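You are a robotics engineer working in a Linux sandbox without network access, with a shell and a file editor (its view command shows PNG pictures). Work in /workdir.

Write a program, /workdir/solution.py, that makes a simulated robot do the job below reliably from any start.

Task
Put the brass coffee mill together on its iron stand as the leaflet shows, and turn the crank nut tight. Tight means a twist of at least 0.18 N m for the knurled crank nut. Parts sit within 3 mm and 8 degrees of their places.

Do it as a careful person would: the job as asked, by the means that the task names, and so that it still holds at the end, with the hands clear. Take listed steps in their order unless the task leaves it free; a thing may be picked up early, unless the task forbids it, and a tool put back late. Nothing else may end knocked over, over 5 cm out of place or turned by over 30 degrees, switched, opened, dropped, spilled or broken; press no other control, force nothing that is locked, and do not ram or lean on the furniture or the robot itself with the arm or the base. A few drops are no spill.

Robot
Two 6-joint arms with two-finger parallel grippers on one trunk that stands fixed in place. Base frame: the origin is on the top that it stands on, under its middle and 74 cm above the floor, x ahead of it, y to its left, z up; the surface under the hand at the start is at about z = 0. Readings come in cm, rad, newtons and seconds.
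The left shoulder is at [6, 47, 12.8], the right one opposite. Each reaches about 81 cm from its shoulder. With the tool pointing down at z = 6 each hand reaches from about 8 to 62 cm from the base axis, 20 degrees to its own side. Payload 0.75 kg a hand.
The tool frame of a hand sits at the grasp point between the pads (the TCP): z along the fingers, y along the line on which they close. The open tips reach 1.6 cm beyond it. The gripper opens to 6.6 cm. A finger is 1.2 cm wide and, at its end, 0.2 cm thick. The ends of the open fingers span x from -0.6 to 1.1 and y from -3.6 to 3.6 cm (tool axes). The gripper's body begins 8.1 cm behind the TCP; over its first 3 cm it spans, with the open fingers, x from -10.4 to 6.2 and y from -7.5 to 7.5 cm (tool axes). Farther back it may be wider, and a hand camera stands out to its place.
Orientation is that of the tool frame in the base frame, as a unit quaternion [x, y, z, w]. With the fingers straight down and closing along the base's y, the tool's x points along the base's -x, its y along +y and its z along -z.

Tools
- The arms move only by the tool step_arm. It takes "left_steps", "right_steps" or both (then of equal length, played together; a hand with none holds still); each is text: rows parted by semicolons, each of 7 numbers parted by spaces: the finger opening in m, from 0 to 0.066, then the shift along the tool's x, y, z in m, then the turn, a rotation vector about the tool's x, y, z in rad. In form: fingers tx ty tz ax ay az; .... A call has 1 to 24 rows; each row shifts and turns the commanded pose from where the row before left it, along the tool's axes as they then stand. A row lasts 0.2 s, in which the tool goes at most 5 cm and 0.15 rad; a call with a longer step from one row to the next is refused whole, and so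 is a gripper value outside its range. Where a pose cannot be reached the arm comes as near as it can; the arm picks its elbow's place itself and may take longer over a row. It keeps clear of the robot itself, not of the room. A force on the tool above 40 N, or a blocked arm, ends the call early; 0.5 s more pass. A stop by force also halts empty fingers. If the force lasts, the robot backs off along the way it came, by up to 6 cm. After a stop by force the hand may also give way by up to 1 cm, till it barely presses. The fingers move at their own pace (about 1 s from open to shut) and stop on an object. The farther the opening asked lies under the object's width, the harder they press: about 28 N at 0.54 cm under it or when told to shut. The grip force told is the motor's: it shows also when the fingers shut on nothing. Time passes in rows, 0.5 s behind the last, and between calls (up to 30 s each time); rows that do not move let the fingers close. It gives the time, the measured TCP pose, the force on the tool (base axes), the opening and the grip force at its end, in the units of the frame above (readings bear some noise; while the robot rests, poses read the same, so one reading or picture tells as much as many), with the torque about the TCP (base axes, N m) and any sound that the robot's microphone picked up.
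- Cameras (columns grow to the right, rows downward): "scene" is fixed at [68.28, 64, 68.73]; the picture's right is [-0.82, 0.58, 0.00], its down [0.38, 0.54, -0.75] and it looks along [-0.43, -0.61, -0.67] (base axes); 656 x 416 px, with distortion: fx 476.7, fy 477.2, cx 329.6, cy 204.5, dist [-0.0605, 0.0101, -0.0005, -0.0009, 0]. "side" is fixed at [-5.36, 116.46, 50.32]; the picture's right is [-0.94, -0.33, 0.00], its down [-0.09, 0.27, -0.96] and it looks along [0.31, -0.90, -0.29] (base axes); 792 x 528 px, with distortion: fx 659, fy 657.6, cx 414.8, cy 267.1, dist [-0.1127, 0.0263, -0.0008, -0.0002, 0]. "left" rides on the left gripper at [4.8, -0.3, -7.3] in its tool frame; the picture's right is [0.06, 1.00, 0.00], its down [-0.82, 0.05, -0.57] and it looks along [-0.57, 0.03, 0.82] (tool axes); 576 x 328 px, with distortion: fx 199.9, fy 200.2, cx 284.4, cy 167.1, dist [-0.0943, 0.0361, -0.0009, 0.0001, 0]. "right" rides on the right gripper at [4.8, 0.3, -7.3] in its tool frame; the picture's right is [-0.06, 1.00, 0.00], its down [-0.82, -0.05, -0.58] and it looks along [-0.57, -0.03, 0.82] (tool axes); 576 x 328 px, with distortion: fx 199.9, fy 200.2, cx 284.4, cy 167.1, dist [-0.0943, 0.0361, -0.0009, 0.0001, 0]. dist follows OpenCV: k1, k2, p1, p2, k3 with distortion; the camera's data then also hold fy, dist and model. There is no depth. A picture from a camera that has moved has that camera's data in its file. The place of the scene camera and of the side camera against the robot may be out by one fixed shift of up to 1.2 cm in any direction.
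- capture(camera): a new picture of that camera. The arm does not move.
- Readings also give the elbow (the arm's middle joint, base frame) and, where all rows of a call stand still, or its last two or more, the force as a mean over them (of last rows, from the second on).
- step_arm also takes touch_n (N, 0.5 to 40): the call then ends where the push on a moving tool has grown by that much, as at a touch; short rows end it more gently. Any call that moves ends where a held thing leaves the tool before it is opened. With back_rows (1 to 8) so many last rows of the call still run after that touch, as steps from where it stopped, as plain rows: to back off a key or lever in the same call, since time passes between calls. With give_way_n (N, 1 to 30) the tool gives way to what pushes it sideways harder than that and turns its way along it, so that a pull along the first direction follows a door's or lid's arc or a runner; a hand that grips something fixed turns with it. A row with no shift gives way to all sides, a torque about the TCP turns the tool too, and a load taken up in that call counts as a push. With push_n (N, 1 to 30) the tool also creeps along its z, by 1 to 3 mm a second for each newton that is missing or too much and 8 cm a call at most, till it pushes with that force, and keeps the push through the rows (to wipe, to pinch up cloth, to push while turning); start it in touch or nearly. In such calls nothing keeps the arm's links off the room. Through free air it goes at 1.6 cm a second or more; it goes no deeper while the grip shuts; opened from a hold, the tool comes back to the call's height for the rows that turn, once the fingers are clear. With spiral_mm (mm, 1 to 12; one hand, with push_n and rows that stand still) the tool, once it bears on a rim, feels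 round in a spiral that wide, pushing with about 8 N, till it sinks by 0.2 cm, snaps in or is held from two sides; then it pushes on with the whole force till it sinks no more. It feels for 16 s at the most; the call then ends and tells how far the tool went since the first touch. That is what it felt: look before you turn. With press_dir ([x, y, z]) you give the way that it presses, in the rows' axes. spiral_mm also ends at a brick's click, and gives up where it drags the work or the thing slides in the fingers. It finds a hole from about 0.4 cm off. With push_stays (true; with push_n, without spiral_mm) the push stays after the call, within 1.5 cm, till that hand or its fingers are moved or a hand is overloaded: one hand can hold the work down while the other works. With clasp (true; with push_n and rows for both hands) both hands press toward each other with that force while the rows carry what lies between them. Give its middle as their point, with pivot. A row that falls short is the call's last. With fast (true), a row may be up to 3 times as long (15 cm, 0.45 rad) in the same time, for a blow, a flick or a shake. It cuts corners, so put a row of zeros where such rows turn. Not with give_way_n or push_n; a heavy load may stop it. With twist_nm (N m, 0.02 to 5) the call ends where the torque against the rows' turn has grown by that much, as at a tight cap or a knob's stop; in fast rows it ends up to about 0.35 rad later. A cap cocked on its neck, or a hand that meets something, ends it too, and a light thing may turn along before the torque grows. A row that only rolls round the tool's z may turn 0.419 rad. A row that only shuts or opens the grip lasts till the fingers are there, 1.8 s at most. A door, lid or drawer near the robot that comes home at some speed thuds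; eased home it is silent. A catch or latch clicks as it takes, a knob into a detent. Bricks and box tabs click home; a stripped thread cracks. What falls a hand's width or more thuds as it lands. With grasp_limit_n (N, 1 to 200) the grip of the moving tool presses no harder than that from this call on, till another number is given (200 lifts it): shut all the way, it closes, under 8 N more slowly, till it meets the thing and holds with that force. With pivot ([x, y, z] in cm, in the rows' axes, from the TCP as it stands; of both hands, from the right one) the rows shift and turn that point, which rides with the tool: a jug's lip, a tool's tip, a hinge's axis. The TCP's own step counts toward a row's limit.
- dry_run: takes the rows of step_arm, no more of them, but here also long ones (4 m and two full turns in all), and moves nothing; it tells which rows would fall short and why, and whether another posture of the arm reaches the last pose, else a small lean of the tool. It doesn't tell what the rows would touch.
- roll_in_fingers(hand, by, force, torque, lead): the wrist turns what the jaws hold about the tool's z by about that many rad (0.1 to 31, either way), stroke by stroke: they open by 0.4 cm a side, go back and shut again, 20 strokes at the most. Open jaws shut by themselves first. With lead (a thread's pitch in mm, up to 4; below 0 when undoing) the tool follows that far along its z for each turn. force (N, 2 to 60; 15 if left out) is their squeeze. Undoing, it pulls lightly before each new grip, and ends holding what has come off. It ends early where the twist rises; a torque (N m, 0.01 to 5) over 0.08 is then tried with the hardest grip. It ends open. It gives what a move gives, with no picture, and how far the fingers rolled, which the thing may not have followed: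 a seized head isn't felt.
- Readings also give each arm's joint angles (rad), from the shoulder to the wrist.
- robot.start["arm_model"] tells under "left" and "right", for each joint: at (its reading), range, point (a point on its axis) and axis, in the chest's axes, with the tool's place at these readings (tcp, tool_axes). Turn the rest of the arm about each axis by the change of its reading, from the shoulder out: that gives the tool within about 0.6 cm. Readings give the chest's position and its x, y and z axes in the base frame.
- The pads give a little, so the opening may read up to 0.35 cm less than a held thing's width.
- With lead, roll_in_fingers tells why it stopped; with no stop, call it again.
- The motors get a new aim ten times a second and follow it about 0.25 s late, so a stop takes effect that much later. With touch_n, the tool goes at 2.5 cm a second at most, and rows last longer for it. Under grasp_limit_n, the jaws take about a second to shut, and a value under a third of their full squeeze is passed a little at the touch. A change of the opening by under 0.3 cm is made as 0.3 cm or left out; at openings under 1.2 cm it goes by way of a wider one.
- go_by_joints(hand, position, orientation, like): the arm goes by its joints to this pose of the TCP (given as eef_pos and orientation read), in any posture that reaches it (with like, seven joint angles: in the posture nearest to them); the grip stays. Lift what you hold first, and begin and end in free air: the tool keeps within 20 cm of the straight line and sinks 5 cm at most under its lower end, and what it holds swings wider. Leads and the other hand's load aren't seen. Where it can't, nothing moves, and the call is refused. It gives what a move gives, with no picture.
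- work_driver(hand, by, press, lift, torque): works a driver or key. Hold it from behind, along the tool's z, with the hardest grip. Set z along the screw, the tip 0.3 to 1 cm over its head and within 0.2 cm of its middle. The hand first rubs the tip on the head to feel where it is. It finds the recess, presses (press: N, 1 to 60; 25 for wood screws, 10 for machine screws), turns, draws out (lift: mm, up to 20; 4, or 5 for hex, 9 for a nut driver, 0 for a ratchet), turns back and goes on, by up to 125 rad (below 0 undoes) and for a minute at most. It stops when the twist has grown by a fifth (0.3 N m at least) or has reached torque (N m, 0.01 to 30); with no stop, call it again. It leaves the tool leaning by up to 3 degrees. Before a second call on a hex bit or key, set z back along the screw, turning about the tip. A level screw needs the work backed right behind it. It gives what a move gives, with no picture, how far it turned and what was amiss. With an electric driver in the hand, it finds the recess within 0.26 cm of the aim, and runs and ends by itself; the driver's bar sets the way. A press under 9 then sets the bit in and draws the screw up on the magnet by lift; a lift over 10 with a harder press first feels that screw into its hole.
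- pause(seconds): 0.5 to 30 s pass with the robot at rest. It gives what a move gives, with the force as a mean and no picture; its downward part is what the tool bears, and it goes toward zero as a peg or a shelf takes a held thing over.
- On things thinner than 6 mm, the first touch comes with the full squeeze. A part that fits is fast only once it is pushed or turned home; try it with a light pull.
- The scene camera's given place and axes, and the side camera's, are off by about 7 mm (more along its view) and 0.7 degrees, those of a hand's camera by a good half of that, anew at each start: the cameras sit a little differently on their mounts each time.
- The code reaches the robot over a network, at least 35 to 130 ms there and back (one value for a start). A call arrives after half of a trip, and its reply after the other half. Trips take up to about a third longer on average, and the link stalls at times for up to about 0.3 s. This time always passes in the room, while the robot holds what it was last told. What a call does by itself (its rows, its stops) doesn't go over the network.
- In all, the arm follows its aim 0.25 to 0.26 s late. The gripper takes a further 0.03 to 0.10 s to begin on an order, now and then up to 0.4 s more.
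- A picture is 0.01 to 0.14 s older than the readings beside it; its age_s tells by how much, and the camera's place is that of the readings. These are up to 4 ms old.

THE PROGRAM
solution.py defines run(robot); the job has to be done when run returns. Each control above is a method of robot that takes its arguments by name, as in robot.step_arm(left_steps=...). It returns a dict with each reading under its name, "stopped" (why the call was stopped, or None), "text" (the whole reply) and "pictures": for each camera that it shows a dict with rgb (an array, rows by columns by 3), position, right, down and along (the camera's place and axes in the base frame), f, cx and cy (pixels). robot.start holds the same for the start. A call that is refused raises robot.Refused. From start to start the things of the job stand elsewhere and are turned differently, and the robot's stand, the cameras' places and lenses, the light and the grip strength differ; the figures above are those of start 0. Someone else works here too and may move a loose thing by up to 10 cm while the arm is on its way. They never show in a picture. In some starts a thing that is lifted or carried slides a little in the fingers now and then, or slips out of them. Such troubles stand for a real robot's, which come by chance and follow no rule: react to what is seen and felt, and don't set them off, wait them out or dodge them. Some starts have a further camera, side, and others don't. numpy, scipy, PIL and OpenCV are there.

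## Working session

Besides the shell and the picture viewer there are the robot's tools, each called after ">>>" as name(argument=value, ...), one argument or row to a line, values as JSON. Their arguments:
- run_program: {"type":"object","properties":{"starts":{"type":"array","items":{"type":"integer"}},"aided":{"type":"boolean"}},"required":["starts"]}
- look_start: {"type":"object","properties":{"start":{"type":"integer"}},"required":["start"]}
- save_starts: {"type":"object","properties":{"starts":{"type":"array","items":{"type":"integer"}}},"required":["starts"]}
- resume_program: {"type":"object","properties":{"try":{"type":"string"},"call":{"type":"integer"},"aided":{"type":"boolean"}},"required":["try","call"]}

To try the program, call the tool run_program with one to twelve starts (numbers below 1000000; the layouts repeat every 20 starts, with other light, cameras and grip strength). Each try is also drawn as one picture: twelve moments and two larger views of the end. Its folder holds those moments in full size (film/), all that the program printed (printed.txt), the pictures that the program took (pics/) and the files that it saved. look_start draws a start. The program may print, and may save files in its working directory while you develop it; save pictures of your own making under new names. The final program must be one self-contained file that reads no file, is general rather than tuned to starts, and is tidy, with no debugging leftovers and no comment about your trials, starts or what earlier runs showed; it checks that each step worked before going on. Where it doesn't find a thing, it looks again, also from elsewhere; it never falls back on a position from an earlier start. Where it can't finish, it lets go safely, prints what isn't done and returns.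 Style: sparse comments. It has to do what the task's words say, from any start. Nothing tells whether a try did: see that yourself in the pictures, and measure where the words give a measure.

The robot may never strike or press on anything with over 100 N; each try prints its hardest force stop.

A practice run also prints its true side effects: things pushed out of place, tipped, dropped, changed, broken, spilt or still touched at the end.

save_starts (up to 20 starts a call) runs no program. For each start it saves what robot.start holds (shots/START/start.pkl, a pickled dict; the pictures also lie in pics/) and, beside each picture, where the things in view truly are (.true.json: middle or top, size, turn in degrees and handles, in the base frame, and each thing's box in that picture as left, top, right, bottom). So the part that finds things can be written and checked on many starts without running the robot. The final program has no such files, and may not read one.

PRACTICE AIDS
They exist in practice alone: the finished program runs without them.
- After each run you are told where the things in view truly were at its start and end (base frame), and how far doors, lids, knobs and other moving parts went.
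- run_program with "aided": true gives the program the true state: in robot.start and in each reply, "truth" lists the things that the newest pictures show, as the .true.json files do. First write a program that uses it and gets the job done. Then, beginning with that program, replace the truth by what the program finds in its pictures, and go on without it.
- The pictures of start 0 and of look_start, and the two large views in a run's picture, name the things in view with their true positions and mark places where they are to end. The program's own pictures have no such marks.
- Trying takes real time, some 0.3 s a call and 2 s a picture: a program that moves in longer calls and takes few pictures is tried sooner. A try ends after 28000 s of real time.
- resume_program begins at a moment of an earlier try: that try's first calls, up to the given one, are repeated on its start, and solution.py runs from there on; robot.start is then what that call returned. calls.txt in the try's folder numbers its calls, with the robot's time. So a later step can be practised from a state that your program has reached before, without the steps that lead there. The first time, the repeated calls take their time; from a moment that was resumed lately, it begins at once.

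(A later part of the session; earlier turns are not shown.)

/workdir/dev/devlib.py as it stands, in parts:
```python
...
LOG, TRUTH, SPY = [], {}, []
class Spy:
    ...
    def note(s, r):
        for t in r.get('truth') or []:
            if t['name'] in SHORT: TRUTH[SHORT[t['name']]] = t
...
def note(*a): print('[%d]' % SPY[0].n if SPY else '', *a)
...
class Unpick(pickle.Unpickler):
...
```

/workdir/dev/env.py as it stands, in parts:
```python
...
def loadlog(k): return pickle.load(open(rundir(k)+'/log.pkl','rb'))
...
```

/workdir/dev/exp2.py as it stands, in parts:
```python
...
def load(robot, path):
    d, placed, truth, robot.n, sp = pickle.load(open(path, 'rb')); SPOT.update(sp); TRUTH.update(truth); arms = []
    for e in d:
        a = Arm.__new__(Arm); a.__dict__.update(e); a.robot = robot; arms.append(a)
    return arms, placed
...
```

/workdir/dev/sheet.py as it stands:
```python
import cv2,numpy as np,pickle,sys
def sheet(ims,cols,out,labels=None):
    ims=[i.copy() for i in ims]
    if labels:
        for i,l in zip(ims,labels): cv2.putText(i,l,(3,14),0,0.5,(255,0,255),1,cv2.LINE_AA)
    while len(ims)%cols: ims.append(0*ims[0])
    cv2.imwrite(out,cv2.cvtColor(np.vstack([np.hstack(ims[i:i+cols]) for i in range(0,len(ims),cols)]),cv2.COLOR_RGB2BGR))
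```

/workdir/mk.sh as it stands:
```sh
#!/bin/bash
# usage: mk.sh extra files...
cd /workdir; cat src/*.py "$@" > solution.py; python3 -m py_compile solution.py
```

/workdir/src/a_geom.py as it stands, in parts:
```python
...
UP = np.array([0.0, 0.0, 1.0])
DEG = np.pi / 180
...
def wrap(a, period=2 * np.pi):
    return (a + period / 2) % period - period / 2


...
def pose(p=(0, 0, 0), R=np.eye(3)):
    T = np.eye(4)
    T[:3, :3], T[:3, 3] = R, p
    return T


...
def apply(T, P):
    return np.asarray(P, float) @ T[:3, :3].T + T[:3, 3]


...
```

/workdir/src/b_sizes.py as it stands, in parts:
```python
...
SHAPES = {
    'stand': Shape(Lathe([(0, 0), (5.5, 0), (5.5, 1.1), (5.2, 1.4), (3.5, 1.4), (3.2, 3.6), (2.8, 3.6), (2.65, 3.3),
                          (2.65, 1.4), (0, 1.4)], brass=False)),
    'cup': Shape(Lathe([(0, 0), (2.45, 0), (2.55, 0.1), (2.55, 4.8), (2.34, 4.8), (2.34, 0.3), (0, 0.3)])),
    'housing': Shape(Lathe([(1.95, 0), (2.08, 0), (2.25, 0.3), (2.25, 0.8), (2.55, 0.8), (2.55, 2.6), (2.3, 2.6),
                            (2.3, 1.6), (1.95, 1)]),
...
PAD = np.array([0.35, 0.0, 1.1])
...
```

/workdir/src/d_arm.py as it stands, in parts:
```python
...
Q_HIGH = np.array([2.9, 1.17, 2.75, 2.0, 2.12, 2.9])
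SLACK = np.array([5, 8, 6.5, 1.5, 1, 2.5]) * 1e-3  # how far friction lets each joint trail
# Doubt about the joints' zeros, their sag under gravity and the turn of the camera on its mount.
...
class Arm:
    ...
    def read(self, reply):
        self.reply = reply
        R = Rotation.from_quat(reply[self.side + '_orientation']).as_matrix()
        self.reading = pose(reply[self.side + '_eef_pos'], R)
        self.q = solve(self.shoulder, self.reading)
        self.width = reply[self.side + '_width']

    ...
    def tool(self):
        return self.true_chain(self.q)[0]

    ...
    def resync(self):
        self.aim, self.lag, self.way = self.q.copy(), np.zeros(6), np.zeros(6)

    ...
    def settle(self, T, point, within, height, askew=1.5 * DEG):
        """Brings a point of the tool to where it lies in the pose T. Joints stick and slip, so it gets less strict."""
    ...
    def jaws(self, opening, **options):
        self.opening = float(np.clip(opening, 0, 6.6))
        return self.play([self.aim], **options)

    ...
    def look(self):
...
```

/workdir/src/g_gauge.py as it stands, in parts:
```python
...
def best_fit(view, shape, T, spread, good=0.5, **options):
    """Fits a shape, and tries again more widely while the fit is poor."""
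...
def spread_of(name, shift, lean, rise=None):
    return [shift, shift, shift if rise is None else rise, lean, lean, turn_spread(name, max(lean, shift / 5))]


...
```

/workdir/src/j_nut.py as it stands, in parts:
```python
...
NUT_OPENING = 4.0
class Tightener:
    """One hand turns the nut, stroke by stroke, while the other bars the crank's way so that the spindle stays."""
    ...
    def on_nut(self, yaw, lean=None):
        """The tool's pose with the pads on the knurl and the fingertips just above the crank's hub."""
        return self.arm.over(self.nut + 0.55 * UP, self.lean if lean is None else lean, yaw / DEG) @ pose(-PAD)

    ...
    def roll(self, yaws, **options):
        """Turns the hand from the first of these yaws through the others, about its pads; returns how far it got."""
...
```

View /workdir/pics/s.png

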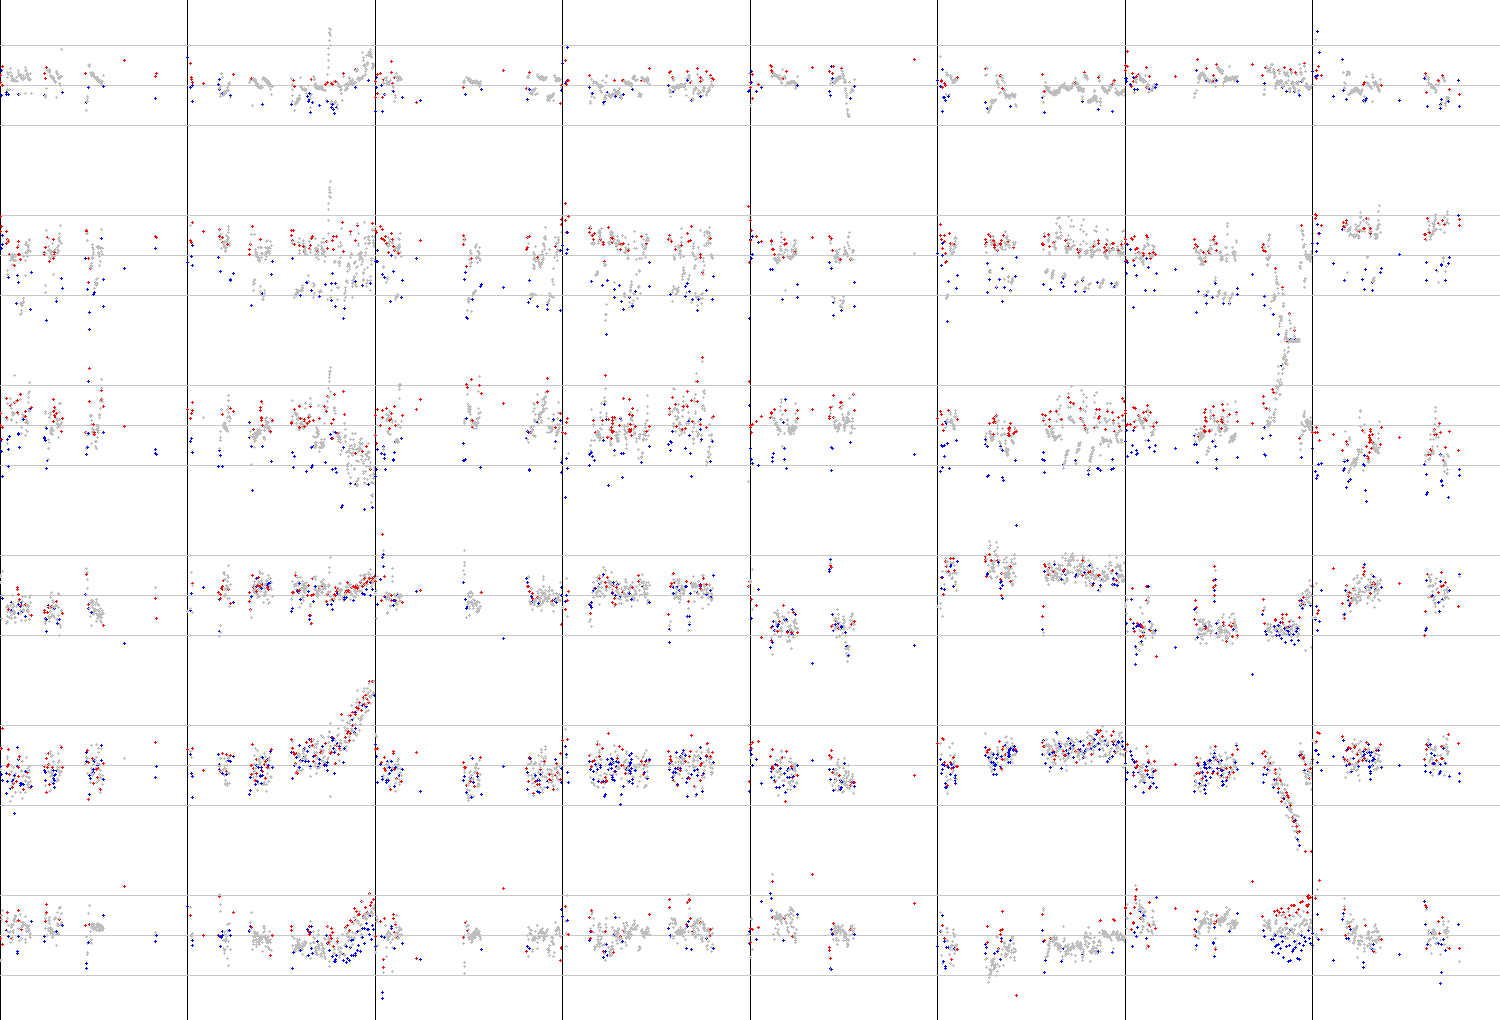

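```bash
cd /workdir && awk '/CHECKPOINT tighten/{f=1} f' runs/022_start0/printed.txt | sed 's/stopped in row//; s/ friction//' | cut -c1-150 | head -125
```

```text
[753] CHECKPOINT tighten t 671 cpu 86
[753] sweep right 12 0.42000000000000004 -0.9800000000000001
[755] post [-1.13 -0.04  1.91  0.29  0.47 -0.46] cost 2.3
[760] sight nut [0.26 0.22 0.01] tilt 2 score 0.79 like 0.39
[770] nut [33.81 -0.42 20.33] 0.80 [-0.09  0.03  0.62] 2.33 | true [33.4, -0.6, 21.1] t1 y-121 crank 19.0
[771] stroke 81 total 81 twist 0.00 0.12 2.33
[780] nut [33.57 -0.44 20.28] 0.79 [-0.03  0.02 -0.11] 2.33 | true [33.3, -0.6, 21.1] t1 y153 crank -61.0
[781] stroke 80 total 161 twist 0.01 0.13 2.33
[788] nut [33.53 -0.45 20.36] 0.79 [-0.02 -0.01  0.04] 2.45 | true [33.3, -0.5, 21.1] t0 y71 crank -123.0
[789] stroke 80 total 241 twist -0.00 0.12 2.33
[795] nut [33.48 -0.45 20.31] 0.80 [ 0.04 -0.07  0.32] 2.45 | true [33.3, -0.5, 21.1] t0 y-19 crank 150.0
[796] stroke 80 total 321 twist -0.00 0.12 2.45
[802] nut [33.49 -0.43 20.28] 0.78 [-0.02  0.02 -0.42] 2.48 | true [33.2, -0.5, 21.1] t0 y-98 crank 150.0
[803] stroke 80 total 400 twist -0.03 0.12 2.48
[810] nut [33.46 -0.45 20.28] 0.78 [-0.05 -0.09  0.06] 2.45 | true [33.2, -0.5, 21.0] t0 y-177 crank 149.0
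[811] stroke 80 total 480 twist -0.01 0.12 2.33
[817] nut [33.43 -0.42 20.28] 0.75 [0.08 0.11 0.22] 2.45 | true [33.3, -0.5, 21.0] t0 y116 crank 149.0
[818] stroke 80 total 561 twist 0.02 0.12 2.33
[824] nut [33.41 -0.39 20.24] 0.74 [ 0.02 -0.04  0.2 ] 2.48 | true [33.2, -0.5, 21.0] t0 y30 crank 151.0
[825] stroke 80 total 641 twist 0.06 0.12 2.45
[834] nut [33.41 -0.37 20.23] 0.76 [-0.04 -0.06  0.43] 2.51 | true [33.1, -0.4, 21.0] t1 y-49 crank 151.0
[835] stroke 80 total 721 twist -0.02 0.12 2.51
[841] nut [33.42 -0.37 20.18] 0.76 [-0.04  0.02 -0.12] 2.42 | true [33.1, -0.4, 21.0] t1 y-129 crank 148.0
[842] stroke 80 total 801 twist -0.01 0.12 2.33
[847] nut [33.38 -0.36 20.17] 0.75 [-0.   -0.05 -0.15] 2.45 | true [33.1, -0.4, 20.9] t1 y161 crank 149.0
[848] stroke 80 total 881 twist -0.03 0.12 2.42
[853] nut [33.38 -0.37 20.15] 0.76 [-0.06 -0.01 -0.13] 2.51 | true [33.1, -0.4, 20.9] t1 y81 crank 148.0
[854] stroke 80 total 961 twist -0.05 0.12 2.51
[861] nut [33.36 -0.38 20.14] 0.75 [ 0.09 -0.04 -0.07] 2.48 | true [33.2, -0.5, 20.9] t0 y1 crank 148.0
[862] stroke 80 total 1041 twist -0.01 0.12 2.48
[867] nut [33.36 -0.37 20.13] 0.76 [ 0.01 -0.03 -0.07] 2.33 | true [33.1, -0.4, 20.9] t1 y-75 crank 149.0
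[868] stroke 80 total 1121 twist -0.00 0.12 2.33
[876] nut [33.35 -0.39 20.1 ] 0.76 [ 0.02  0.23 -0.21] 2.33 | true [33.1, -0.6, 20.9] t0 y-161 crank 147.0
[877] stroke 80 total 1201 twist -0.02 0.12 2.33
[882] nut [33.39 -0.43 20.06] 0.76 [ 0.03  0.02 -0.02] 2.48 | true [33.2, -0.5, 20.8] t0 y121 crank 148.0
[883] stroke 80 total 1281 twist 0.02 0.12 2.48
[887] nut [33.37 -0.45 20.04] 0.76 [-0.04 -0.07 -0.16] 2.51 | true [33.1, -0.5, 20.8] t1 y40 crank 148.0
[888] stroke 80 total 1361 twist -0.03 0.12 2.51
[893] nut [33.34 -0.45 20.03] 0.73 [ 0.06  0.21 -0.08] 2.33 | true [33.1, -0.6, 20.8] t0 y-31 crank 152.0
[894] stroke 80 total 1441 twist -0.03 0.12 2.33
[900] nut [33.31 -0.41 20.02] 0.75 [ 0.01 -0.03 -0.07] 2.42 | true [33.1, -0.4, 20.8] t1 y-111 crank 148.0
[901] stroke 80 total 1521 twist 0.00 0.12 2.33
[906] nut [33.31 -0.39 19.99] 0.75 [ 0.03  0.   -0.  ] 2.45 | true [33.1, -0.4, 20.7] t1 y161 crank 149.0
[907] stroke 81 total 1602 twist 0.01 0.12 2.42
[915] nut [33.29 -0.39 19.94] 0.73 [ 0.12 -0.02 -0.11] 2.48 | true [33.2, -0.4, 20.7] t0 y78 crank 148.0
[916] stroke 80 total 1682 twist 0.03 0.12 2.48
[922] nut [33.3  -0.42 19.91] 0.75 [-0.01 -0.02  0.15] 2.48 | true [33.0, -0.5, 20.7] t1 y-2 crank 147.0
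[923] stroke 81 total 1763 twist -0.05 0.12 2.48
[927] nut [33.26 -0.36 19.92] 0.76 [-0.   -0.01 -0.18] 2.33 | true [33.0, -0.5, 20.7] t1 y-72 crank 151.0
[928] stroke 80 total 1843 twist 0.00 0.12 2.33
[937] nut [33.26 -0.4  19.87] 0.77 [-0.09 -0.12 -0.36] 2.48 | true [32.9, -0.5, 20.7] t1 y-137 crank 163.0
[938] stroke 80 total 1923 twist -0.04 0.12 2.48
[943] nut [33.3  -0.43 19.84] 0.74 [ 0.01 -0.04 -0.05] 2.33 | true [33.1, -0.5, 20.6] t0 y151 crank 153.0
[944] stroke 80 total 2004 twist -0.01 0.12 2.33
[949] nut [33.3  -0.41 19.84] 0.75 [ 0.03 -0.04  0.12] 2.45 | true [33.1, -0.5, 20.6] t0 y72 crank 148.0
[950] stroke 81 total 2085 twist -0.01 0.12 2.42
[955] nut [33.24 -0.44 19.86] 0.75 [ 0.01 -0.01 -0.07] 2.45 | true [33.0, -0.5, 20.6] t1 y-17 crank 150.0
[956] stroke 81 total 2166 twist -0.02 0.12 2.42
[961] nut [33.24 -0.4  19.8 ] 0.74 [0.08 0.23 0.18] 2.48 | true [33.1, -0.5, 20.6] t1 y-99 crank 149.0
[962] stroke 81 total 2246 twist 0.01 0.12 2.48
[972] nut [33.23 -0.44 19.8 ] 0.75 [0.09 0.23 0.25] 2.48 | true [33.1, -0.4, 20.6] t1 y-178 crank 149.0
[973] stroke 80 total 2326 twist 0.03 0.12 2.33
[978] nut [33.26 -0.4  19.76] 0.74 [ 0.02 -0.02 -0.36] 2.39 | true [33.0, -0.5, 20.5] t0 y114 crank 149.0
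[979] stroke 80 total 2406 twist -0.03 0.12 2.33
[984] nut [33.23 -0.46 19.75] 0.76 [-0.02 -0.06 -0.08] 2.33 | true [33.0, -0.5, 20.5] t0 y62 crank 180.0
[985]   STOPPED  9 (right hand): the torque grew by the amount asked
[985] stroke 57 total 2464 twist 0.14 0.12 2.33
[995] nut [33.3  -0.56 19.75] 0.73 [ 0.02 -0.01  0.03] 2.33 | true [33.0, -0.6, 20.5] t0 y43 crank -174.0
[1003] press -1:-0.07 -9:-0.03 -17:-0.02 -25:-0.02 -33:0.02 -41:0.01 -50:0.02 -57:0.02 2.33 [ 0.08 -0.02  0.57]
[1004] stroke 64 total 2528 twist 0.02 0.12 2.33
[1014] nut [33.19 -0.47 19.75] 0.76 [-0.01 -0.05  0.33] 2.48 | true [32.9, -0.6, 20.5] t1 y28 crank -165.0
[1015] stroke 80 total 2608 twist 0.06 0.12 2.45
[1023] nut [33.2  -0.43 19.7 ] 0.76 [0.08 0.12 0.06] 2.51 | true [33.0, -0.5, 20.5] t0 y-51 crank 147.0
[1024] stroke 80 total 2688 twist 0.09 0.12 2.51
[1029] nut [33.24 -0.45 19.7 ] 0.77 [-0.1  -0.25 -0.06] 2.36 | true [32.9, -0.5, 20.5] t1 y-132 crank 145.0
[1039] press -0:0.09 -7:0.07 -14:0.09 -21:0.08 -27:0.08 -34:0.10 -40:0.12 -46:0.08 -52:0.14 -57:0.14 2.33 [-0.18 -0.44  0.61]
[1040] stroke 61 total 2749 twist 0.14 0.12 2.33
[1046] nut [33.24 -0.68 19.7 ] 0.78 [-0.1  -0.05  0.02] 2.48 | true [32.9, -0.6, 20.5] t1 y165 crank 146.0
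[1053] press -1:-0.04 -9:-0.03 -17:0.14 -22:0.17 -25:0.23 -27:0.25 -29:0.27 2.36 [-0.21 -0.32  0.68]
[1054] stroke 29 total 2779 twist 0.27 0.12 2.33
[1063] nut [33.28 -0.66 19.71] 0.78 [0.07 0.01 0.05] 2.48 | true [33.0, -0.7, 20.5] t0 y152 crank 144.0
[1070]   STOPPED  1 (right hand): the held thing left the tool
[1070] press -1:0.06 -8:0.00 -16:-0.04 -24:0.13 -29:0.13 -35:-0.01 -43:-0.14 0.0 [-0.06  0.12  0.69]
[1070] stroke 50 total 2829 twist 0.10 0.12 0.0
[1075] nut [33.18 -0.75 19.71] 0.76 [-0.01 -0.07  0.04] 2.48 | true [32.9, -0.8, 20.5] t1 y163 crank 155.0
[1081] press -0:-0.06 -8:0.07 -16:-0.06 -24:0.07 -31:0.23 -33:0.31 2.36 [-0.07 -0.39  0.63]
[1082] stroke 32 total 2861 twist 0.31 0.12 2.33
[1089] nut [33.24 -0.71 19.7 ] 0.77 [ 0.05 -0.01  0.1 ] 2.48 | true [33.0, -0.8, 20.5] t0 y148 crank 141.0
[1096]   STOPPED  1 (right hand): the held thing left the tool
[1096] press -0:0.15 -5:0.05 -13:-0.02 -21:-0.03 -29:0.13 -34:0.11 -40:-0.06 0.0 [ 0.33 -0.08  0.79]
[1096] stroke 47 total 2908 twist 0.10 0.12 0.0
[1103] nut [33.2  -0.76 19.71] 0.73 [0.05 0.08 0.13] 2.33 | true [32.9, -0.9, 20.5] t1 y180 crank 172.0
[1115]   STOPPED  1 (right hand): the held thing left the tool
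[1115] press -1:-0.06 -9:-0.07 -17:-0.05 -25:0.00 -33:0.26 -35:0.25 -37:0.24 -39:0.20 -41:0.27 -43:0.18 -47:0.16 -51:-0.12 0.0 [0.38 0.13 1.17]
[1115] stroke 58 total 2966 twist 0.10 0.12 0.0
[1122] nut [33.34 -0.68 19.7 ] 0.73 [-0.14 -0.08 -0.16] 2.48 | true [33.0, -0.6, 20.5] t1 y149 crank 142.0
[1134] press -0:0.19 -3:0.14 -8:0.13 -14:0.01 -21:-0.06 -29:0.06 -36:0.20 -39:0.23 -42:0.24 -43:0.19 -46:0.18 -50:-0.06 0.47 [ 0.05 -0.27  0.43]
[1134] stroke 57 total 3023 twist 0.10 0.12 0.47
[1140] nut [33.37 -0.78 19.69] 0.73 [-0.   -0.    0.07] 2.48 | true [33.1, -0.8, 20.5] t0 y-163 crank -172.0
[1149] press -1:-0.06 -9:-0.06 -17:-0.06 -25:-0.10 -33:-0.01 -41:-0.02 -49:0.14 -54:0.07 -61:-0.03 2.33 [ 0.05 -0.19  0.93]
[1150] stroke 68 total 3091 twist -0.03 0.12 2.33
[1157] nut [33.27 -0.69 19.68] 0.71 [-0.01  0.01 -0.31] 2.33 | true [33.0, -0.8, 20.5] t0 y152 crank 143.0
[1158]   STOPPED  3 (right hand): the torque grew by the amount asked
[1158] stroke 11 total 3120 twist 0.14 0.12 2.33
[1167] nut [33.35 -0.7  19.69] 0.75 [0.11 0.07 0.05] 2.48 | true [33.1, -0.8, 20.5] t0 y147 crank 136.0
[1176]   STOPPED  1 (right hand): the held thing left the tool
[1176] press -1:0.20 -3:0.19 -6:0.14 -11:0.14 -16:0.11 -22:0.01 -30:0.07 -37:0.15 -42:-0.09 0.0 [ 0.28 -0.04  0.76]
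[1176] stroke 49 total 3168 twist 0.10 0.12 0.0
[1182] nut [33.35 -0.73 19.68] 0.69 [-0.11 -0.2   0.11] 2.48 | true [33.0, -0.8, 20.5] t0 y-166 crank -174.0
[1191] press -1:-0.06 -9:-0.05 -17:-0.04 -25:-0.02 -33:-0.05 -41:-0.03 -49:0.17 -52:0.17 -56:0.15 2.51 [-0.21 -0.34  0.86]
[1192] stroke 60 total 3228 twist 0.15 0.12 2.51
[1198] nut [33.3  -0.72 19.69] 0.75 [ 0.01 -0.05  0.06] 2.39 | true [33.0, -0.8, 20.4] t0 y140 crank 131.0
[1201] press -1:0.24 -3:0.26 -4:0.27 2.42 [-0.19 -0.22  0.63]
[1202] stroke 5 total 3257 twist 0.27 0.12 2.36
[1208] nut [33.31 -0.76 19.67] 0.73 [0.03 0.01 0.07] 2.39 | true [33.0, -0.8, 20.4] t0 y139 crank 131.0
[1209] press -0:0.27 2.39 [-0.09 -0.13  0.64]
[1210] stroke 1 total 3285 twist 0.27 0.12 2.33
[1215] CHECKPOINT end t 1189 cpu 90
The mill is put together and its nut is tight.
END calls 1217 pics 252 cpu 90 sta[33.1, -0.6, 3.0] cov[33.0, -0.8, 17.4] nut[33.0, -0.8, 20.5]
```

```bash
cd /workdir && cat > dev/t14.py <<'E'
exec(open('/workdir/dev/env.py').read())
for k in ('022_start3','022_start0','022_start19','019_start2'):
    L=loadlog(k); print(k, L[-1]['truth']['nut'], L[-1]['truth']['crank'], sep='\n')
    print([(e['call'], e['truth']['nut']['centre'][2], e['truth']['crank']['centre'][2], e['truth']['crank']['tilt'], int(wrap(e['truth']['nut']['yaw']-e['truth']['spindle']['yaw'],360)), int(wrap(e['truth']['crank']['yaw']-e['truth']['spindle']['yaw'],90))) for e in L[-22:]])
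E
python3 dev/t14.py; ls runs/022_start3/film | head -20
```

```text
022_start3
{'name': 'knurled crank nut', 'centre': [28.6, -3.0, 20.5], 'size': [2.6, 2.6, 1.8], 'yaw': -99.0, 'tilt': 1, 'foot_top_z': [19.5, 21.4]}
{'name': 'brass mill crank', 'centre': [25.5, -1.4, 20.2], 'size': [9.3, 2.1, 3.3], 'yaw': 153.0, 'tilt': 1, 'foot_top_z': [18.4, 21.9]}
[(640, 21.1, 20.0, 6, 75, 0), (647, 21.1, 19.9, 6, 74, 0), (654, 21.1, 19.9, 6, 37, 0), (662, 21.1, 19.9, 7, -99, 0), (668, 21.0, 19.9, 8, 128, 0), (676, 21.0, 19.9, 8, -2, 0), (683, 21.0, 19.9, 8, -138, 0), (692, 20.9, 19.9, 8, 83, 0), (699, 20.9, 19.9, 8, -50, 0), (704, 20.8, 19.9, 8, 175, 0), (713, 20.8, 19.9, 8, 42, 1), (720, 20.8, 19.9, 8, -90, 0), (728, 20.7, 19.9, 8, 128, 0), (734, 20.7, 19.9, 8, -3, 0), (742, 20.7, 19.9, 7, -137, 0), (750, 20.6, 20.0, 6, 90, 2), (758, 20.6, 20.0, 4, -48, 3), (768, 20.5, 20.1, 2, 179, 5), (776, 20.5, 20.2, 1, 49, 7), (783, 20.5, 20.2, 1, -86, 8), (804, 20.5, 20.2, 1, -125, 10), (824, 20.5, 20.2, 1, -151, 11)]
022_start0
{'name': 'knurled crank nut', 'centre': [33.0, -0.8, 20.5], 'size': [2.6, 2.6, 1.8], 'yaw': 139.0, 'tilt': 0, 'foot_top_z': [19.6, 21.4]}
{'name': 'brass mill crank', 'centre': [30.6, 1.9, 20.2], 'size': [9.3, 2.1, 3.3], 'yaw': 131.0, 'tilt': 0, 'foot_top_z': [18.6, 21.9]}
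[(947, 20.6, 20.0, 5, 15, 1), (953, 20.6, 20.0, 5, -75, 2), (959, 20.6, 20.1, 4, -155, 3), (965, 20.6, 20.1, 3, 126, 5), (976, 20.5, 20.2, 2, 61, 6), (982, 20.5, 20.2, 1, -24, 7), (988, 20.5, 20.2, 0, -48, 5), (1007, 20.5, 20.2, 0, -73, 5), (1018, 20.5, 20.2, 0, -102, 6), (1027, 20.5, 20.2, 1, -179, 7), (1043, 20.5, 20.2, 1, 118, 9), (1057, 20.5, 20.2, 1, 109, 11), (1073, 20.5, 20.2, 1, 109, 11), (1085, 20.5, 20.2, 1, 108, 11), (1099, 20.5, 20.2, 0, 109, 11), (1118, 20.5, 20.2, 0, 109, 12), (1137, 20.5, 20.2, 0, 109, 10), (1153, 20.5, 20.2, 0, 109, 10), (1161, 20.5, 20.2, 0, 108, 10), (1179, 20.5, 20.2, 0, 109, 11), (1195, 20.5, 20.2, 0, 109, 10), (1205, 20.5, 20.2, 0, 108, 10)]
022_start19
{'name': 'knurled crank nut', 'centre': [28.1, 4.9, 20.5], 'size': [2.6, 2.6, 1.8], 'yaw': -124.0, 'tilt': 1, 'foot_top_z': [19.6, 21.4]}
{'name': 'brass mill crank', 'centre': [26.1, 1.9, 20.2], 'size': [9.3, 2.1, 3.3], 'yaw': -124.0, 'tilt': 1, 'foot_top_z': [18.5, 21.9]}
[(602, 21.1, 19.9, 6, -161, 0), (611, 21.1, 19.9, 6, 105, 0), (618, 21.0, 19.9, 6, -32, 0), (624, 21.0, 20.0, 7, -167, 0), (632, 21.0, 19.9, 7, 59, 0), (638, 20.9, 19.9, 8, -76, 0), (646, 20.9, 19.9, 8, 148, 0), (656, 20.9, 19.9, 8, 15, 0), (665, 20.8, 19.9, 8, -122, 0), (672, 20.8, 20.0, 8, 103, 0), (680, 20.7, 19.9, 8, -31, 0), (686, 20.7, 20.0, 8, -166, 0), (693, 20.7, 20.0, 7, 59, 0), (700, 20.6, 19.9, 6, -74, 1), (708, 20.6, 20.0, 4, 151, 2), (716, 20.6, 20.1, 3, 17, 4), (725, 20.5, 20.2, 1, -116, 6), (734, 20.5, 20.2, 1, -151, 6), (749, 20.5, 20.2, 0, 145, 7), (755, 20.5, 20.2, 1, 21, 10), (760, 20.5, 20.2, 0, 9, 9), (772, 20.5, 20.2, 1, 9, 9)]
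019_start2
{'name': 'knurled crank nut', 'centre': [34.0, -8.1, 20.5], 'size': [2.6, 2.6, 1.8], 'yaw': 57.0, 'tilt': 0, 'foot_top_z': [19.6, 21.4]}
{'name': 'brass mill crank', 'centre': [31.0, -6.2, 20.2], 'size': [9.3, 2.1, 3.3], 'yaw': 147.0, 'tilt': 0, 'foot_top_z': [18.5, 21.9]}
[(677, 21.0, 19.9, 6, -25, 0), (685, 21.0, 19.9, 7, -159, 0), (695, 21.0, 19.9, 8, 62, 0), (708, 20.9, 19.9, 8, -81, 0), (718, 20.9, 19.9, 8, 137, 0), (729, 20.8, 19.9, 8, -9, 0), (737, 20.8, 19.9, 8, -157, 0), (750, 20.8, 19.9, 6, 69, 0), (760, 20.7, 19.9, 6, -78, 0), (771, 20.7, 19.9, 7, 143, 0), (784, 20.6, 19.9, 7, -3, 0), (796, 20.6, 20.0, 5, -149, 1), (808, 20.6, 20.1, 3, 67, 3), (817, 20.5, 20.2, 2, -64, 6), (826, 20.5, 20.2, 1, -166, 7), (833, 20.5, 20.2, 1, 49, 8), (842, 20.5, 20.3, 1, 12, 11), (849, 20.5, 20.2, 0, 11, 11), (855, 20.5, 20.2, 0, 11, 11), (864, 20.5, 20.2, 1, 12, 12), (872, 20.5, 20.2, 0, 12, 11), (879, 20.5, 20.2, 0, 12, 12)]
00_0s.png
01_64s.png
02_87s.png
03_124s.png
04_173s.png
05_219s.png
06_301s.png
07_371s.png
08_508s.png
09_708s.png
10_785s.png
11_881s.png
```

```bash
cd /workdir && cat > dev/x4.py <<'E'
def resume_job(spy, path):
    job, truth, _ = Unpick(open(path, 'rb')).load()
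    for arm in job.room.arms:
        arm.robot = spy; arm.read(spy.start); arm.resync(); arm.opening = 0.0
    return job
def nut_truth():
    return 'nut-spi %d cra-spi %d crank %d t%d nut %s' % (wrap(TRUTH['nut']['yaw'] - TRUTH['spindle']['yaw'], 360), wrap(TRUTH['crank']['yaw'] - TRUTH['spindle']['yaw'], 90), TRUTH['crank']['yaw'], TRUTH['crank']['tilt'], TRUTH['nut']['centre'])
def firm(t, start, steps, top, rise=0.0, step=0.06):
    arm = t.arm; t.nut[2] += rise; view = arm.look(); note(nut_truth())
    found = best_fit(view, SHAPES['nut'], pose(t.nut - rise * UP), spread_of('nut', 0.2, 0.02, 0.15), held=True)
    t.nut[:2] = apply(found.T, 0.7 * UP)[:2]
    arm.settle(t.on_nut(start), PAD, 0.07, 0.12, 3 * DEG); arm.jaws(0)
    yaw, log, high = start, [], 0
    note('grip', apply(arm.tool, PAD) - t.nut, arm.width, arm.reply[arm.side + '_grip_force'], 'raw %.2f' % arm.twist)
    while high < steps and yaw > t.yaws[-1] + 0.03 and arm.width > 1.5:
        yaw = min(t.roll([yaw, yaw - step]), yaw - 0.2 * step); tw = arm.twist - t.friction; high += tw > 0.15
        log.append('%.0f:%.2f' % (yaw / DEG, tw))
        if tw > top: break
    note('press', ' '.join(log), arm.width, apply(arm.tool, PAD) - t.nut)
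    yaw = t.roll([yaw, yaw + 0.01 + 0.45 * max(tw, 0)]); note('unwound %.0f raw %.2f' % (yaw / DEG, arm.twist)); arm.jaws(NUT_OPENING); t.nut[2] -= rise
    t.roll(np.linspace(yaw, start, 3), fast=True)
def run(robot):
    spy = Spy(robot); T = robot.start['t']
    try:
        if T < 520:
            job = resume_job(spy, '/workdir/runs/022_start14/state_cover_425.pkl'); arm = job.room.arms[1]
            for force in (8, 15, 25):
                down = arm.tool[:3, :3].T @ -UP; a = arm.tool
                arm.read(spy.step_arm(right_steps='; '.join(['0 0 0 0 0 0 0'] * 10), push_n=force, press_dir=[float(v) for v in down]))
                note(force, (arm.tool - a)[:3, 3], arm.reply['right_contact_force'], arm.width, arm.reply['t']); arm.look(); note(TRUTH['cover'], TRUTH['bearing']['centre'], TRUTH['bearing']['yaw'])
        elif T < 850:
            job = resume_job(spy, '/workdir/runs/022_start3/state_tighten_630.pkl'); t = Tightener(job.scout); t.nut = np.array([29.47, -3.28, 19.72]); t.idle = [0.08]
            start = -65 * DEG; t.arm.jaws(NUT_OPENING); t.roll(np.linspace(t.yaws[-1], start, 4), fast=True)
            for rise in (0, 0.3, 0, 0.3, 0, 0, 0): firm(t, start, 8, 0.4, rise)
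            t.arm.look(); note(nut_truth())
        else:
            job = resume_job(spy, '/workdir/runs/022_start0/state_tighten_753.pkl'); t = Tightener(job.scout); t.nut = np.array([33.2, -0.43, 19.7]); t.idle = [0.12]
            start = -25 * DEG; t.arm.jaws(NUT_OPENING); t.roll(np.linspace(t.yaws[-1], start, 4), fast=True)
            for rise in (0, 0, 0, 0, 0, 0): firm(t, start, 6, 0.36, rise)
            t.arm.look(); note(nut_truth())
    except Exception: print(traceback.format_exc()[-900:])
E
./mk.sh dev/devlib.py dev/x4.py; sed -n '491p' runs/022_start14/calls.txt; sed -n '780p' runs/022_start3/calls.txt; sed -n '1024p' runs/022_start0/calls.txt
```

```text
491 488.5 s capture
780 820.5 s step_arm
1024 1019.0 s step_arm
```

>>> resume_program(
  try="022_start14",
  call=491,
  aided=true,
)

```text
start 14: the program ran to its end; ended at 498 s after 6 calls; force stops 0; side effects: mill hopper is still touched; mill bearing is still touched; picture: runs/024_start14/film.png
truly, at the start (base frame, cm): iron mill stand middle [19.0, -8.9, 3.0], turned 170.0 degrees; brass grounds cup middle [14.1, 12.0, 3.6], turned -139.0 degrees; brass burr housing middle [14.0, 20.0, 2.5], turned -90.0 degrees; steel burr spindle middle [29.0, -16.0, 8.4], turned -90.0 degrees; steel ring burr middle [4.6, -8.9, 1.2], turned 97.0 degrees; engraved hopper barrel middle [31.8, -6.2, 4.7], turned -89.0 degrees; spoked spindle bearing middle [25.7, 29.9, 1.4], turned -122.0 degrees; domed mill cover middle [35.0, -31.4, 2.1], turned 122.0 degrees; brass mill crank middle [18.9, -22.0, 2.9], turned -17.0 degrees; knurled crank nut middle [27.8, 5.6, 2.1], turned -99.0 degrees; coffee mill leaflet middle [47.8, -3.0, 13.3], turned -90.0 degrees; white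 prep board middle [22.0, -3.0, 1.3], turned -90.0 degrees; olive soap middle [29.0, -46.0, 1.4], turned -90.0 degrees; checked napkin middle [47.3, -45.9, 2.9], its own corners [[49.6, -46.9, 0.1], [45.4, -58.5, 0.1], [51.9, -48.1, 0.8], [46.5, -32.6, 0.1]], 17% lying open; oblong dish middle [21.0, -46.0, 1.0], turned -90.0 degrees
truly, at the end (base frame, cm): iron mill stand middle [19.0, -8.9, 3.0], turned 170.0 degrees; brass grounds cup middle [19.0, -8.9, 5.0], turned -144.0 degrees; brass burr housing middle [18.9, -8.9, 7.9], turned -119.0 degrees; steel burr spindle middle [18.8, -8.8, 13.6], turned -99.0 degrees; steel ring burr middle [18.8, -8.8, 9.4], turned 32.0 degrees; engraved hopper barrel middle [18.8, -8.8, 12.7], turned -94.0 degrees; spoked spindle bearing middle [18.8, -8.7, 17.0], turned -96.0 degrees; domed mill cover middle [18.8, -8.6, 17.4], turned 167.0 degrees; brass mill crank middle [18.9, -22.0, 2.9], turned -17.0 degrees; knurled crank nut middle [27.8, 5.6, 2.1], turned -99.0 degrees; white prep board middle [22.0, -3.0, 1.3], turned -90.0 degrees; coffee mill leaflet middle [47.8, -3.0, 13.3], turned -90.0 degrees; oblong dish middle [21.0, -46.0, 1.0], turned -90.0 degrees; olive soap middle [29.0, -46.0, 1.4], turned -90.0 degrees
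[1] 8 [ 0.1   0.26 -0.01] [1.0, -0.1, 11.6] 4.99 491.1
[2] {'name': 'domed mill cover', 'centre': [18.7, -8.6, 18.4], 'size': [5.1, 5.1, 1.7], 'yaw': 162.0, 'tilt': 2, 'foot_top_z': [17.5, 19.4]} [18.7, -8.6, 17.0] -100.0
[3] 15 [ 0.17  0.14 -0.35] [-0.6, 0.3, 16.0] 4.99 493.9
[4] {'name': 'domed mill cover', 'centre': [18.8, -8.4, 18.1], 'size': [5.1, 5.1, 1.7], 'yaw': 162.0, 'tilt': 2, 'foot_top_z': [17.2, 19.1]} [18.7, -8.5, 17.0] -100.0
[5] 25 [ 0.22 -0.01 -2.14] [-0.2, 1.1, 16.5] 4.9 497.5
[6] {'name': 'domed mill cover', 'centre': [18.8, -8.6, 17.4], 'size': [5.1, 5.1, 1.7], 'yaw': 167.0, 'tilt': 0, 'foot_top_z': [16.6, 18.3]} [18.8, -8.7, 17.0] -96.0
```

>>> resume_program(
  try="022_start3",
  call=780,
  aided=true,
)

```text
start 3: the program ran to its end; ended at 936 s after 137 calls; force stops 0; side effects: none; picture: runs/025_start3/film.png
truly, at the start (base frame, cm): iron mill stand middle [29.0, -3.0, 3.0], turned -90.0 degrees; brass grounds cup middle [21.7, 12.3, 3.6], turned -41.0 degrees; brass burr housing middle [24.0, 20.0, 2.5], turned -90.0 degrees; steel burr spindle middle [39.0, -16.0, 8.4], turned -90.0 degrees; steel ring burr middle [18.7, -8.8, 2.4], turned -43.0 degrees; engraved hopper barrel middle [42.4, -3.8, 4.7], turned -88.0 degrees; spoked spindle bearing middle [37.4, 20.6, 2.6], turned -54.0 degrees; domed mill cover middle [24.0, -26.0, 2.1], turned -90.0 degrees; brass mill crank middle [38.6, -24.5, 2.9], turned 0.0 degrees; knurled crank nut middle [34.1, -11.7, 2.1], turned -105.0 degrees; white prep board middle [32.0, -3.0, 1.3], turned -90.0 degrees; coffee mill leaflet middle [58.3, -4.5, 13.3], turned -90.0 degrees; olive soap middle [39.0, -46.0, 1.4], turned -90.0 degrees; oblong dish middle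 [31.0, -46.0, 1.0], turned -90.0 degrees
truly, at the end (base frame, cm): iron mill stand middle [29.0, -3.0, 3.0], turned -90.0 degrees; brass grounds cup middle [29.0, -3.1, 5.0], turned -39.0 degrees; brass burr housing middle [28.9, -3.1, 7.9], turned -111.0 degrees; steel burr spindle middle [28.8, -3.1, 13.7], turned 50.0 degrees; steel ring burr middle [28.8, -3.1, 9.4], turned -50.0 degrees; engraved hopper barrel middle [28.7, -3.1, 12.7], turned -80.0 degrees; spoked spindle bearing middle [28.7, -3.1, 17.0], turned -91.0 degrees; domed mill cover middle [28.7, -3.2, 17.5], turned -77.0 degrees; brass mill crank middle [25.5, -1.4, 20.2], turned 151.0 degrees; knurled crank nut middle [28.6, -3.1, 20.5], turned -160.0 degrees; white prep board middle [32.0, -3.0, 1.3], turned -90.0 degrees; coffee mill leaflet middle [58.3, -4.5, 13.3], turned -90.0 degrees
[3] nut-spi -86 cra-spi 8 crank 150 t1 nut [28.6, -2.9, 20.5]
[11] grip [-0.04  0.02  0.31] 2.43 32.9 raw -0.01
[27] press -68:-0.04 -72:-0.01 -75:0.00 -78:0.12 -81:0.15 -85:0.14 -89:0.15 -92:0.12 -95:0.18 -99:0.14 -102:0.18 -106:0.15 -109:0.16 -112:0.12 -116:0.17 -119:0.24 2.32 [-0.04 -0.12  0.22]
[28] unwound -113 raw -0.06
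[31] nut-spi -126 cra-spi 9 crank 153 t1 nut [28.7, -2.9, 20.5]
[34] grip [ 0.01 -0.08  0.47] 2.32 33.3 raw 0.10
[44] press -68:-0.02 -71:-0.02 -75:0.22 -78:0.19 -82:0.18 -85:0.19 -88:0.17 -92:0.19 -95:0.23 -99:0.22 2.32 [-0.15 -0.18  0.5 ]
[45] unwound -93 raw -0.04
[48] nut-spi -148 cra-spi 11 crank 151 t1 nut [28.6, -2.9, 20.5]
[54] grip [-0.06  0.02  0.7 ] 2.47 33.0 raw -0.10
[64] press -68:-0.07 -71:0.20 -75:0.26 -78:0.26 -81:0.26 -85:0.24 -88:0.24 -92:0.27 -95:0.12 -98:0.15 2.51 [-0.23 -0.    0.75]
[65] unwound -95 raw -0.09
[68] nut-spi -167 cra-spi 11 crank 149 t1 nut [28.6, -3.0, 20.5]
[75] grip [-0.03  0.04  0.47] 2.32 32.8 raw 0.02
[84] press -68:0.02 -71:0.25 -75:0.25 -78:0.25 -82:0.32 -85:0.28 -88:0.27 -92:0.29 -95:0.30 2.32 [-0.1  -0.01  0.47]
[85] unwound -88 raw -0.06
[88] nut-spi 171 cra-spi 10 crank 152 t1 nut [28.6, -3.0, 20.5]
[94] grip [ 0.   -0.03  0.28] 2.47 32.7 raw 0.03
[109] press -68:-0.03 -71:0.13 -75:0.15 -79:0.03 -82:0.00 -86:-0.04 -89:-0.03 -92:-0.03 -95:0.29 -99:0.29 -102:0.30 -106:0.27 -109:0.33 -112:0.30 -116:0.35 2.32 [-0.05 -0.41  0.02]
[110] unwound -107 raw -0.05
[113] nut-spi 155 cra-spi 11 crank 150 t1 nut [28.7, -3.1, 20.5]
[117] grip [ 0.02 -0.02  0.39] 2.32 32.9 raw 0.14
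[121] press -68:0.31 -71:0.32 -74:0.39 -77:0.50 2.36 [-0.06 -0.27  0.36]
[122] unwound -65 raw -0.07
[125] nut-spi 151 cra-spi 10 crank 150 t1 nut [28.6, -3.1, 20.5]
[129] grip [-0.1  -0.04  0.7 ] 2.32 33.4 raw -0.08
[133] press -68:-0.03 -71:0.25 -75:0.34 -77:0.48 2.36 [-0.18 -0.17  0.68]
[134] unwound -66 raw -0.07
[137] nut-spi 150 cra-spi 11 crank 151 t1 nut [28.6, -3.1, 20.5]
```

>>> resume_program(
  try="022_start0",
  call=1024,
  aided=true,
)

```text
start 0: the program ran to its end; ended at 1099 s after 98 calls; force stops 0; side effects: none; picture: runs/026_start0/film.png
truly, at the start (base frame, cm): iron mill stand middle [33.1, -0.6, 3.0], turned -84.0 degrees; brass grounds cup middle [35.4, 33.6, 3.1], turned -32.0 degrees; brass burr housing middle [29.0, 25.0, 2.5], turned -90.0 degrees; steel burr spindle middle [44.0, -11.0, 8.4], turned -90.0 degrees; steel ring burr middle [28.9, 10.0, 2.4], turned -45.0 degrees; engraved hopper barrel middle [45.2, -4.1, 4.7], turned -91.0 degrees; spoked spindle bearing middle [51.2, 29.8, 2.6], turned -41.0 degrees; domed mill cover middle [47.8, -26.8, 2.1], turned 29.0 degrees; brass mill crank middle [39.6, -19.8, 2.9], turned 76.0 degrees; knurled crank nut middle [44.1, 10.7, 2.1], turned -113.0 degrees; white prep board middle [37.0, 2.0, 1.3], turned -90.0 degrees; coffee mill leaflet middle [62.8, 2.0, 13.3], turned -90.0 degrees; oblong dish middle [36.0, -41.0, 1.0], turned -90.0 degrees; olive soap middle [44.0, -41.0, 1.4], turned -90.0 degrees
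truly, at the end (base frame, cm): iron mill stand middle [33.1, -0.6, 3.0], turned -84.0 degrees; brass grounds cup middle [33.0, -0.7, 5.0], turned -126.0 degrees; brass burr housing middle [33.1, -0.8, 7.9], turned -124.0 degrees; steel burr spindle middle [33.0, -0.8, 13.6], turned 51.0 degrees; steel ring burr middle [33.0, -0.7, 9.4], turned -8.0 degrees; engraved hopper barrel middle [33.0, -0.7, 12.7], turned -80.0 degrees; spoked spindle bearing middle [33.1, -0.7, 17.0], turned -87.0 degrees; domed mill cover middle [33.1, -0.8, 17.5], turned 63.0 degrees; brass mill crank middle [29.9, 1.0, 20.2], turned 151.0 degrees; knurled crank nut middle [33.0, -0.7, 20.5], turned 159.0 degrees; white prep board middle [37.0, 2.0, 1.3], turned -90.0 degrees; coffee mill leaflet middle [62.8, 2.0, 13.3], turned -90.0 degrees
[3] nut-spi -179 cra-spi 8 crank 147 t1 nut [33.0, -0.5, 20.5]
[5] grip [-0.12 -0.12  0.46] 2.33 28.2 raw -0.06
[14] press -28:0.01 -31:-0.06 -35:0.07 -38:0.03 -42:0.06 -45:0.06 -49:0.03 -52:0.04 -56:0.04 2.33 [-0.31 -0.23  0.64]
[15] unwound -55 raw -0.09
[18] nut-spi 161 cra-spi 8 crank 145 t1 nut [33.0, -0.5, 20.5]
[23] grip [-0.06 -0.09  0.74] 2.48 27.8 raw -0.05
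[32] press -28:0.06 -31:0.08 -35:0.06 -38:0.07 -42:0.07 -45:0.17 -48:0.20 -51:0.15 -55:0.15 2.51 [ 0.03 -0.18  0.75]
[33] unwound -51 raw -0.09
[36] nut-spi 142 cra-spi 8 crank 146 t0 nut [33.0, -0.5, 20.5]
[37] grip [ 0.03 -0.05  0.5 ] 2.33 28.3 raw 0.00
[46] press -28:-0.02 -31:0.08 -34:0.09 -38:0.08 -41:0.10 -45:0.07 -48:0.06 -52:0.08 -55:0.07 2.33 [-0.18 -0.17  0.71]
[47] unwound -54 raw -0.09
[50] nut-spi 119 cra-spi 9 crank 145 t1 nut [33.0, -0.6, 20.5]
[54] grip [0.02 0.05 0.57] 2.48 27.7 raw 0.08
[63] press -28:0.09 -32:0.13 -35:0.09 -38:0.19 -42:0.16 -45:0.10 -49:0.05 -52:0.04 -56:-0.03 2.33 [0.17 0.03 0.84]
[64] unwound -55 raw -0.09
[67] nut-spi 110 cra-spi 11 crank 151 t0 nut [33.0, -0.6, 20.5]
[70] grip [ 0.13 -0.01  0.59] 2.48 27.8 raw 0.08
[79] press -28:-0.01 -31:0.08 -35:0.19 -38:0.23 -42:0.16 -46:0.09 -49:0.02 -53:0.01 -56:-0.01 2.33 [ 0.41 -0.07  0.58]
[80] unwound -56 raw -0.10
[83] nut-spi 110 cra-spi 11 crank 148 t0 nut [32.9, -0.7, 20.5]
[85] grip [ 0.07 -0.15  0.55] 2.45 28.0 raw 0.06
[94] press -28:-0.09 -31:-0.04 -34:0.21 -38:0.24 -41:0.18 -45:0.18 -48:0.13 -52:0.09 -56:-0.05 2.33 [ 0.   -0.27  0.81]
[95] unwound -56 raw -0.11
[98] nut-spi 108 cra-spi 10 crank 151 t0 nut [33.0, -0.7, 20.5]
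```

```bash
cd /workdir && cat dev/plan1.py
```

```text
exec(open('/workdir/dev/env.py').read())
LAY = pickle.load(open('/workdir/dev/layouts.pkl', 'rb'))
STAT = dict(rows=0, minc=9)
def play(s, aims, **o):
    s.aim = s.q = np.array(aims[-1]); STAT['rows'] += len(aims); s.width = s.grip_width if s.part else s.opening; return True
Arm.play = play
Arm.follow = lambda s, path, **o: play(s, path)
route0 = Room.route
def route(s, arm, goal):
    path = route0(s, arm, goal)
    if path is None: OUT.append('(noway)'); return None
    c = s.clearance(arm, [arm.q] + path)
    if c.min() < min(1.5, c[0] - .2, c[-1] - .2): OUT.append('(way %.1f)' % c.min())
    return path
Room.route = route
note = lambda *a: a[0] == 'post' and OUT.append(a[2])
def setup(k):
    job = Job(Fake(pickle.load(open('/workdir/shots/%d/start.pkl' % k, 'rb')))); lay = LAY[k]; room = job.room
    b = np.array(lay.get('white prep board', dict(centre=[22, 2, 0]))['centre']) * [1, 1, 0]; room.board = pose(b)
    for n in SHAPES:
        t = lay[n]; d = np.array(t['centre']) - b; out = np.array([np.sign(d[0]), 0, 0]) if abs(d[0]) - 15 > abs(d[1]) - 30 else np.array([0, np.sign(d[1]), 0])
        room.map.spots[n] = Spot(n, tpose(n, lay, UP * np.cos(t['tilt'] * DEG) + out * np.sin(t['tilt'] * DEG)))
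    for a in room.arms: a.q = a.joints(a.at_side(20, 38, 26, 0)); a.opening = 6.6
    job.builder.square = (k * 23 % 90) * DEG
    return job
def plan(job):
    room, B = job.room, job.builder
    for n, step in STEPS.items():
        try:
            T = room.map.spots[n].T; cost, arm, grip = B.choose_grip(n, T); other = room.other(arm)
            busy = [arm.joints(backed(T @ grip, d)) for d in (0, 6)] + B.postures(arm, n, inv(grip))
            w = job.scout.watch(other, step.watch_height, busy)
            OUT.append('%s:%s%.0f c%.0f%s' % (n[:3], arm.side[0].upper(), np.arccos(-grip[2, 2]) / DEG, cost, '' if w else ' P'))
            arm.opening = step.opening; room.go(arm, backed(T @ grip, 6)); arm.q = arm.nearest(raised(T @ grip, 3.5))
            room.map.spots.pop(n); arm.part, arm.hold, arm.grip_width, arm.width = n, inv(grip), step.width, step.width
            if n == 'spindle': room.holder = T
            if n == 'crank': B.aim_crank(arm); OUT.append('+%.0f' % B.placing_cost(arm, n, arm.hold))
            hover = apply(room.stand, step.hover * UP)
            room.go(arm, B.holding(arm, arm.hold, hover - 4 * level(arm.azimuth(hover))))
            if not job.scout.watch(other, step.watch_height, B.postures(arm, n, arm.hold)): OUT.append('NOWATCH')
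            arm.q = B.postures(arm, n, arm.hold)[-1]; part = arm.tool @ arm.hold; arm.let_go(step.opening)
            room.stack[n] = pose((0, 0, step.seat), part[:3, :3])
        except Trouble as e: OUT.append('FAIL %s %s' % (n, e)); return
    try:
        t = Tightener(job.scout); arm = t.arm; arm.opening = 4.0; OUT.append('sweep %s l%d %.1f %.1f' % (arm.side[0], t.lean, t.yaws[0], t.yaws[-1]))
        room.park(room.other(arm)); room.go(arm, backed(t.on_nut(t.yaws[len(t.yaws) // 2]), 3)); t.brace()
        arm.q = arm.joints(t.on_nut(t.yaws[-3])); arm.let_go(4.6); room.other(arm).let_go(0); job.withdraw()
    except Trouble as e: OUT.append('FAIL %s' % e)
if __name__ == '__main__':
  for k in map(int, sys.argv[1:]):
    t0 = time.time(); STAT['rows'] = 0; OUT = []
    plan(setup(k))
    print(k, ' '.join(OUT), 'rows', STAT['rows'], 'cpu %.0f' % (time.time() - t0))
```

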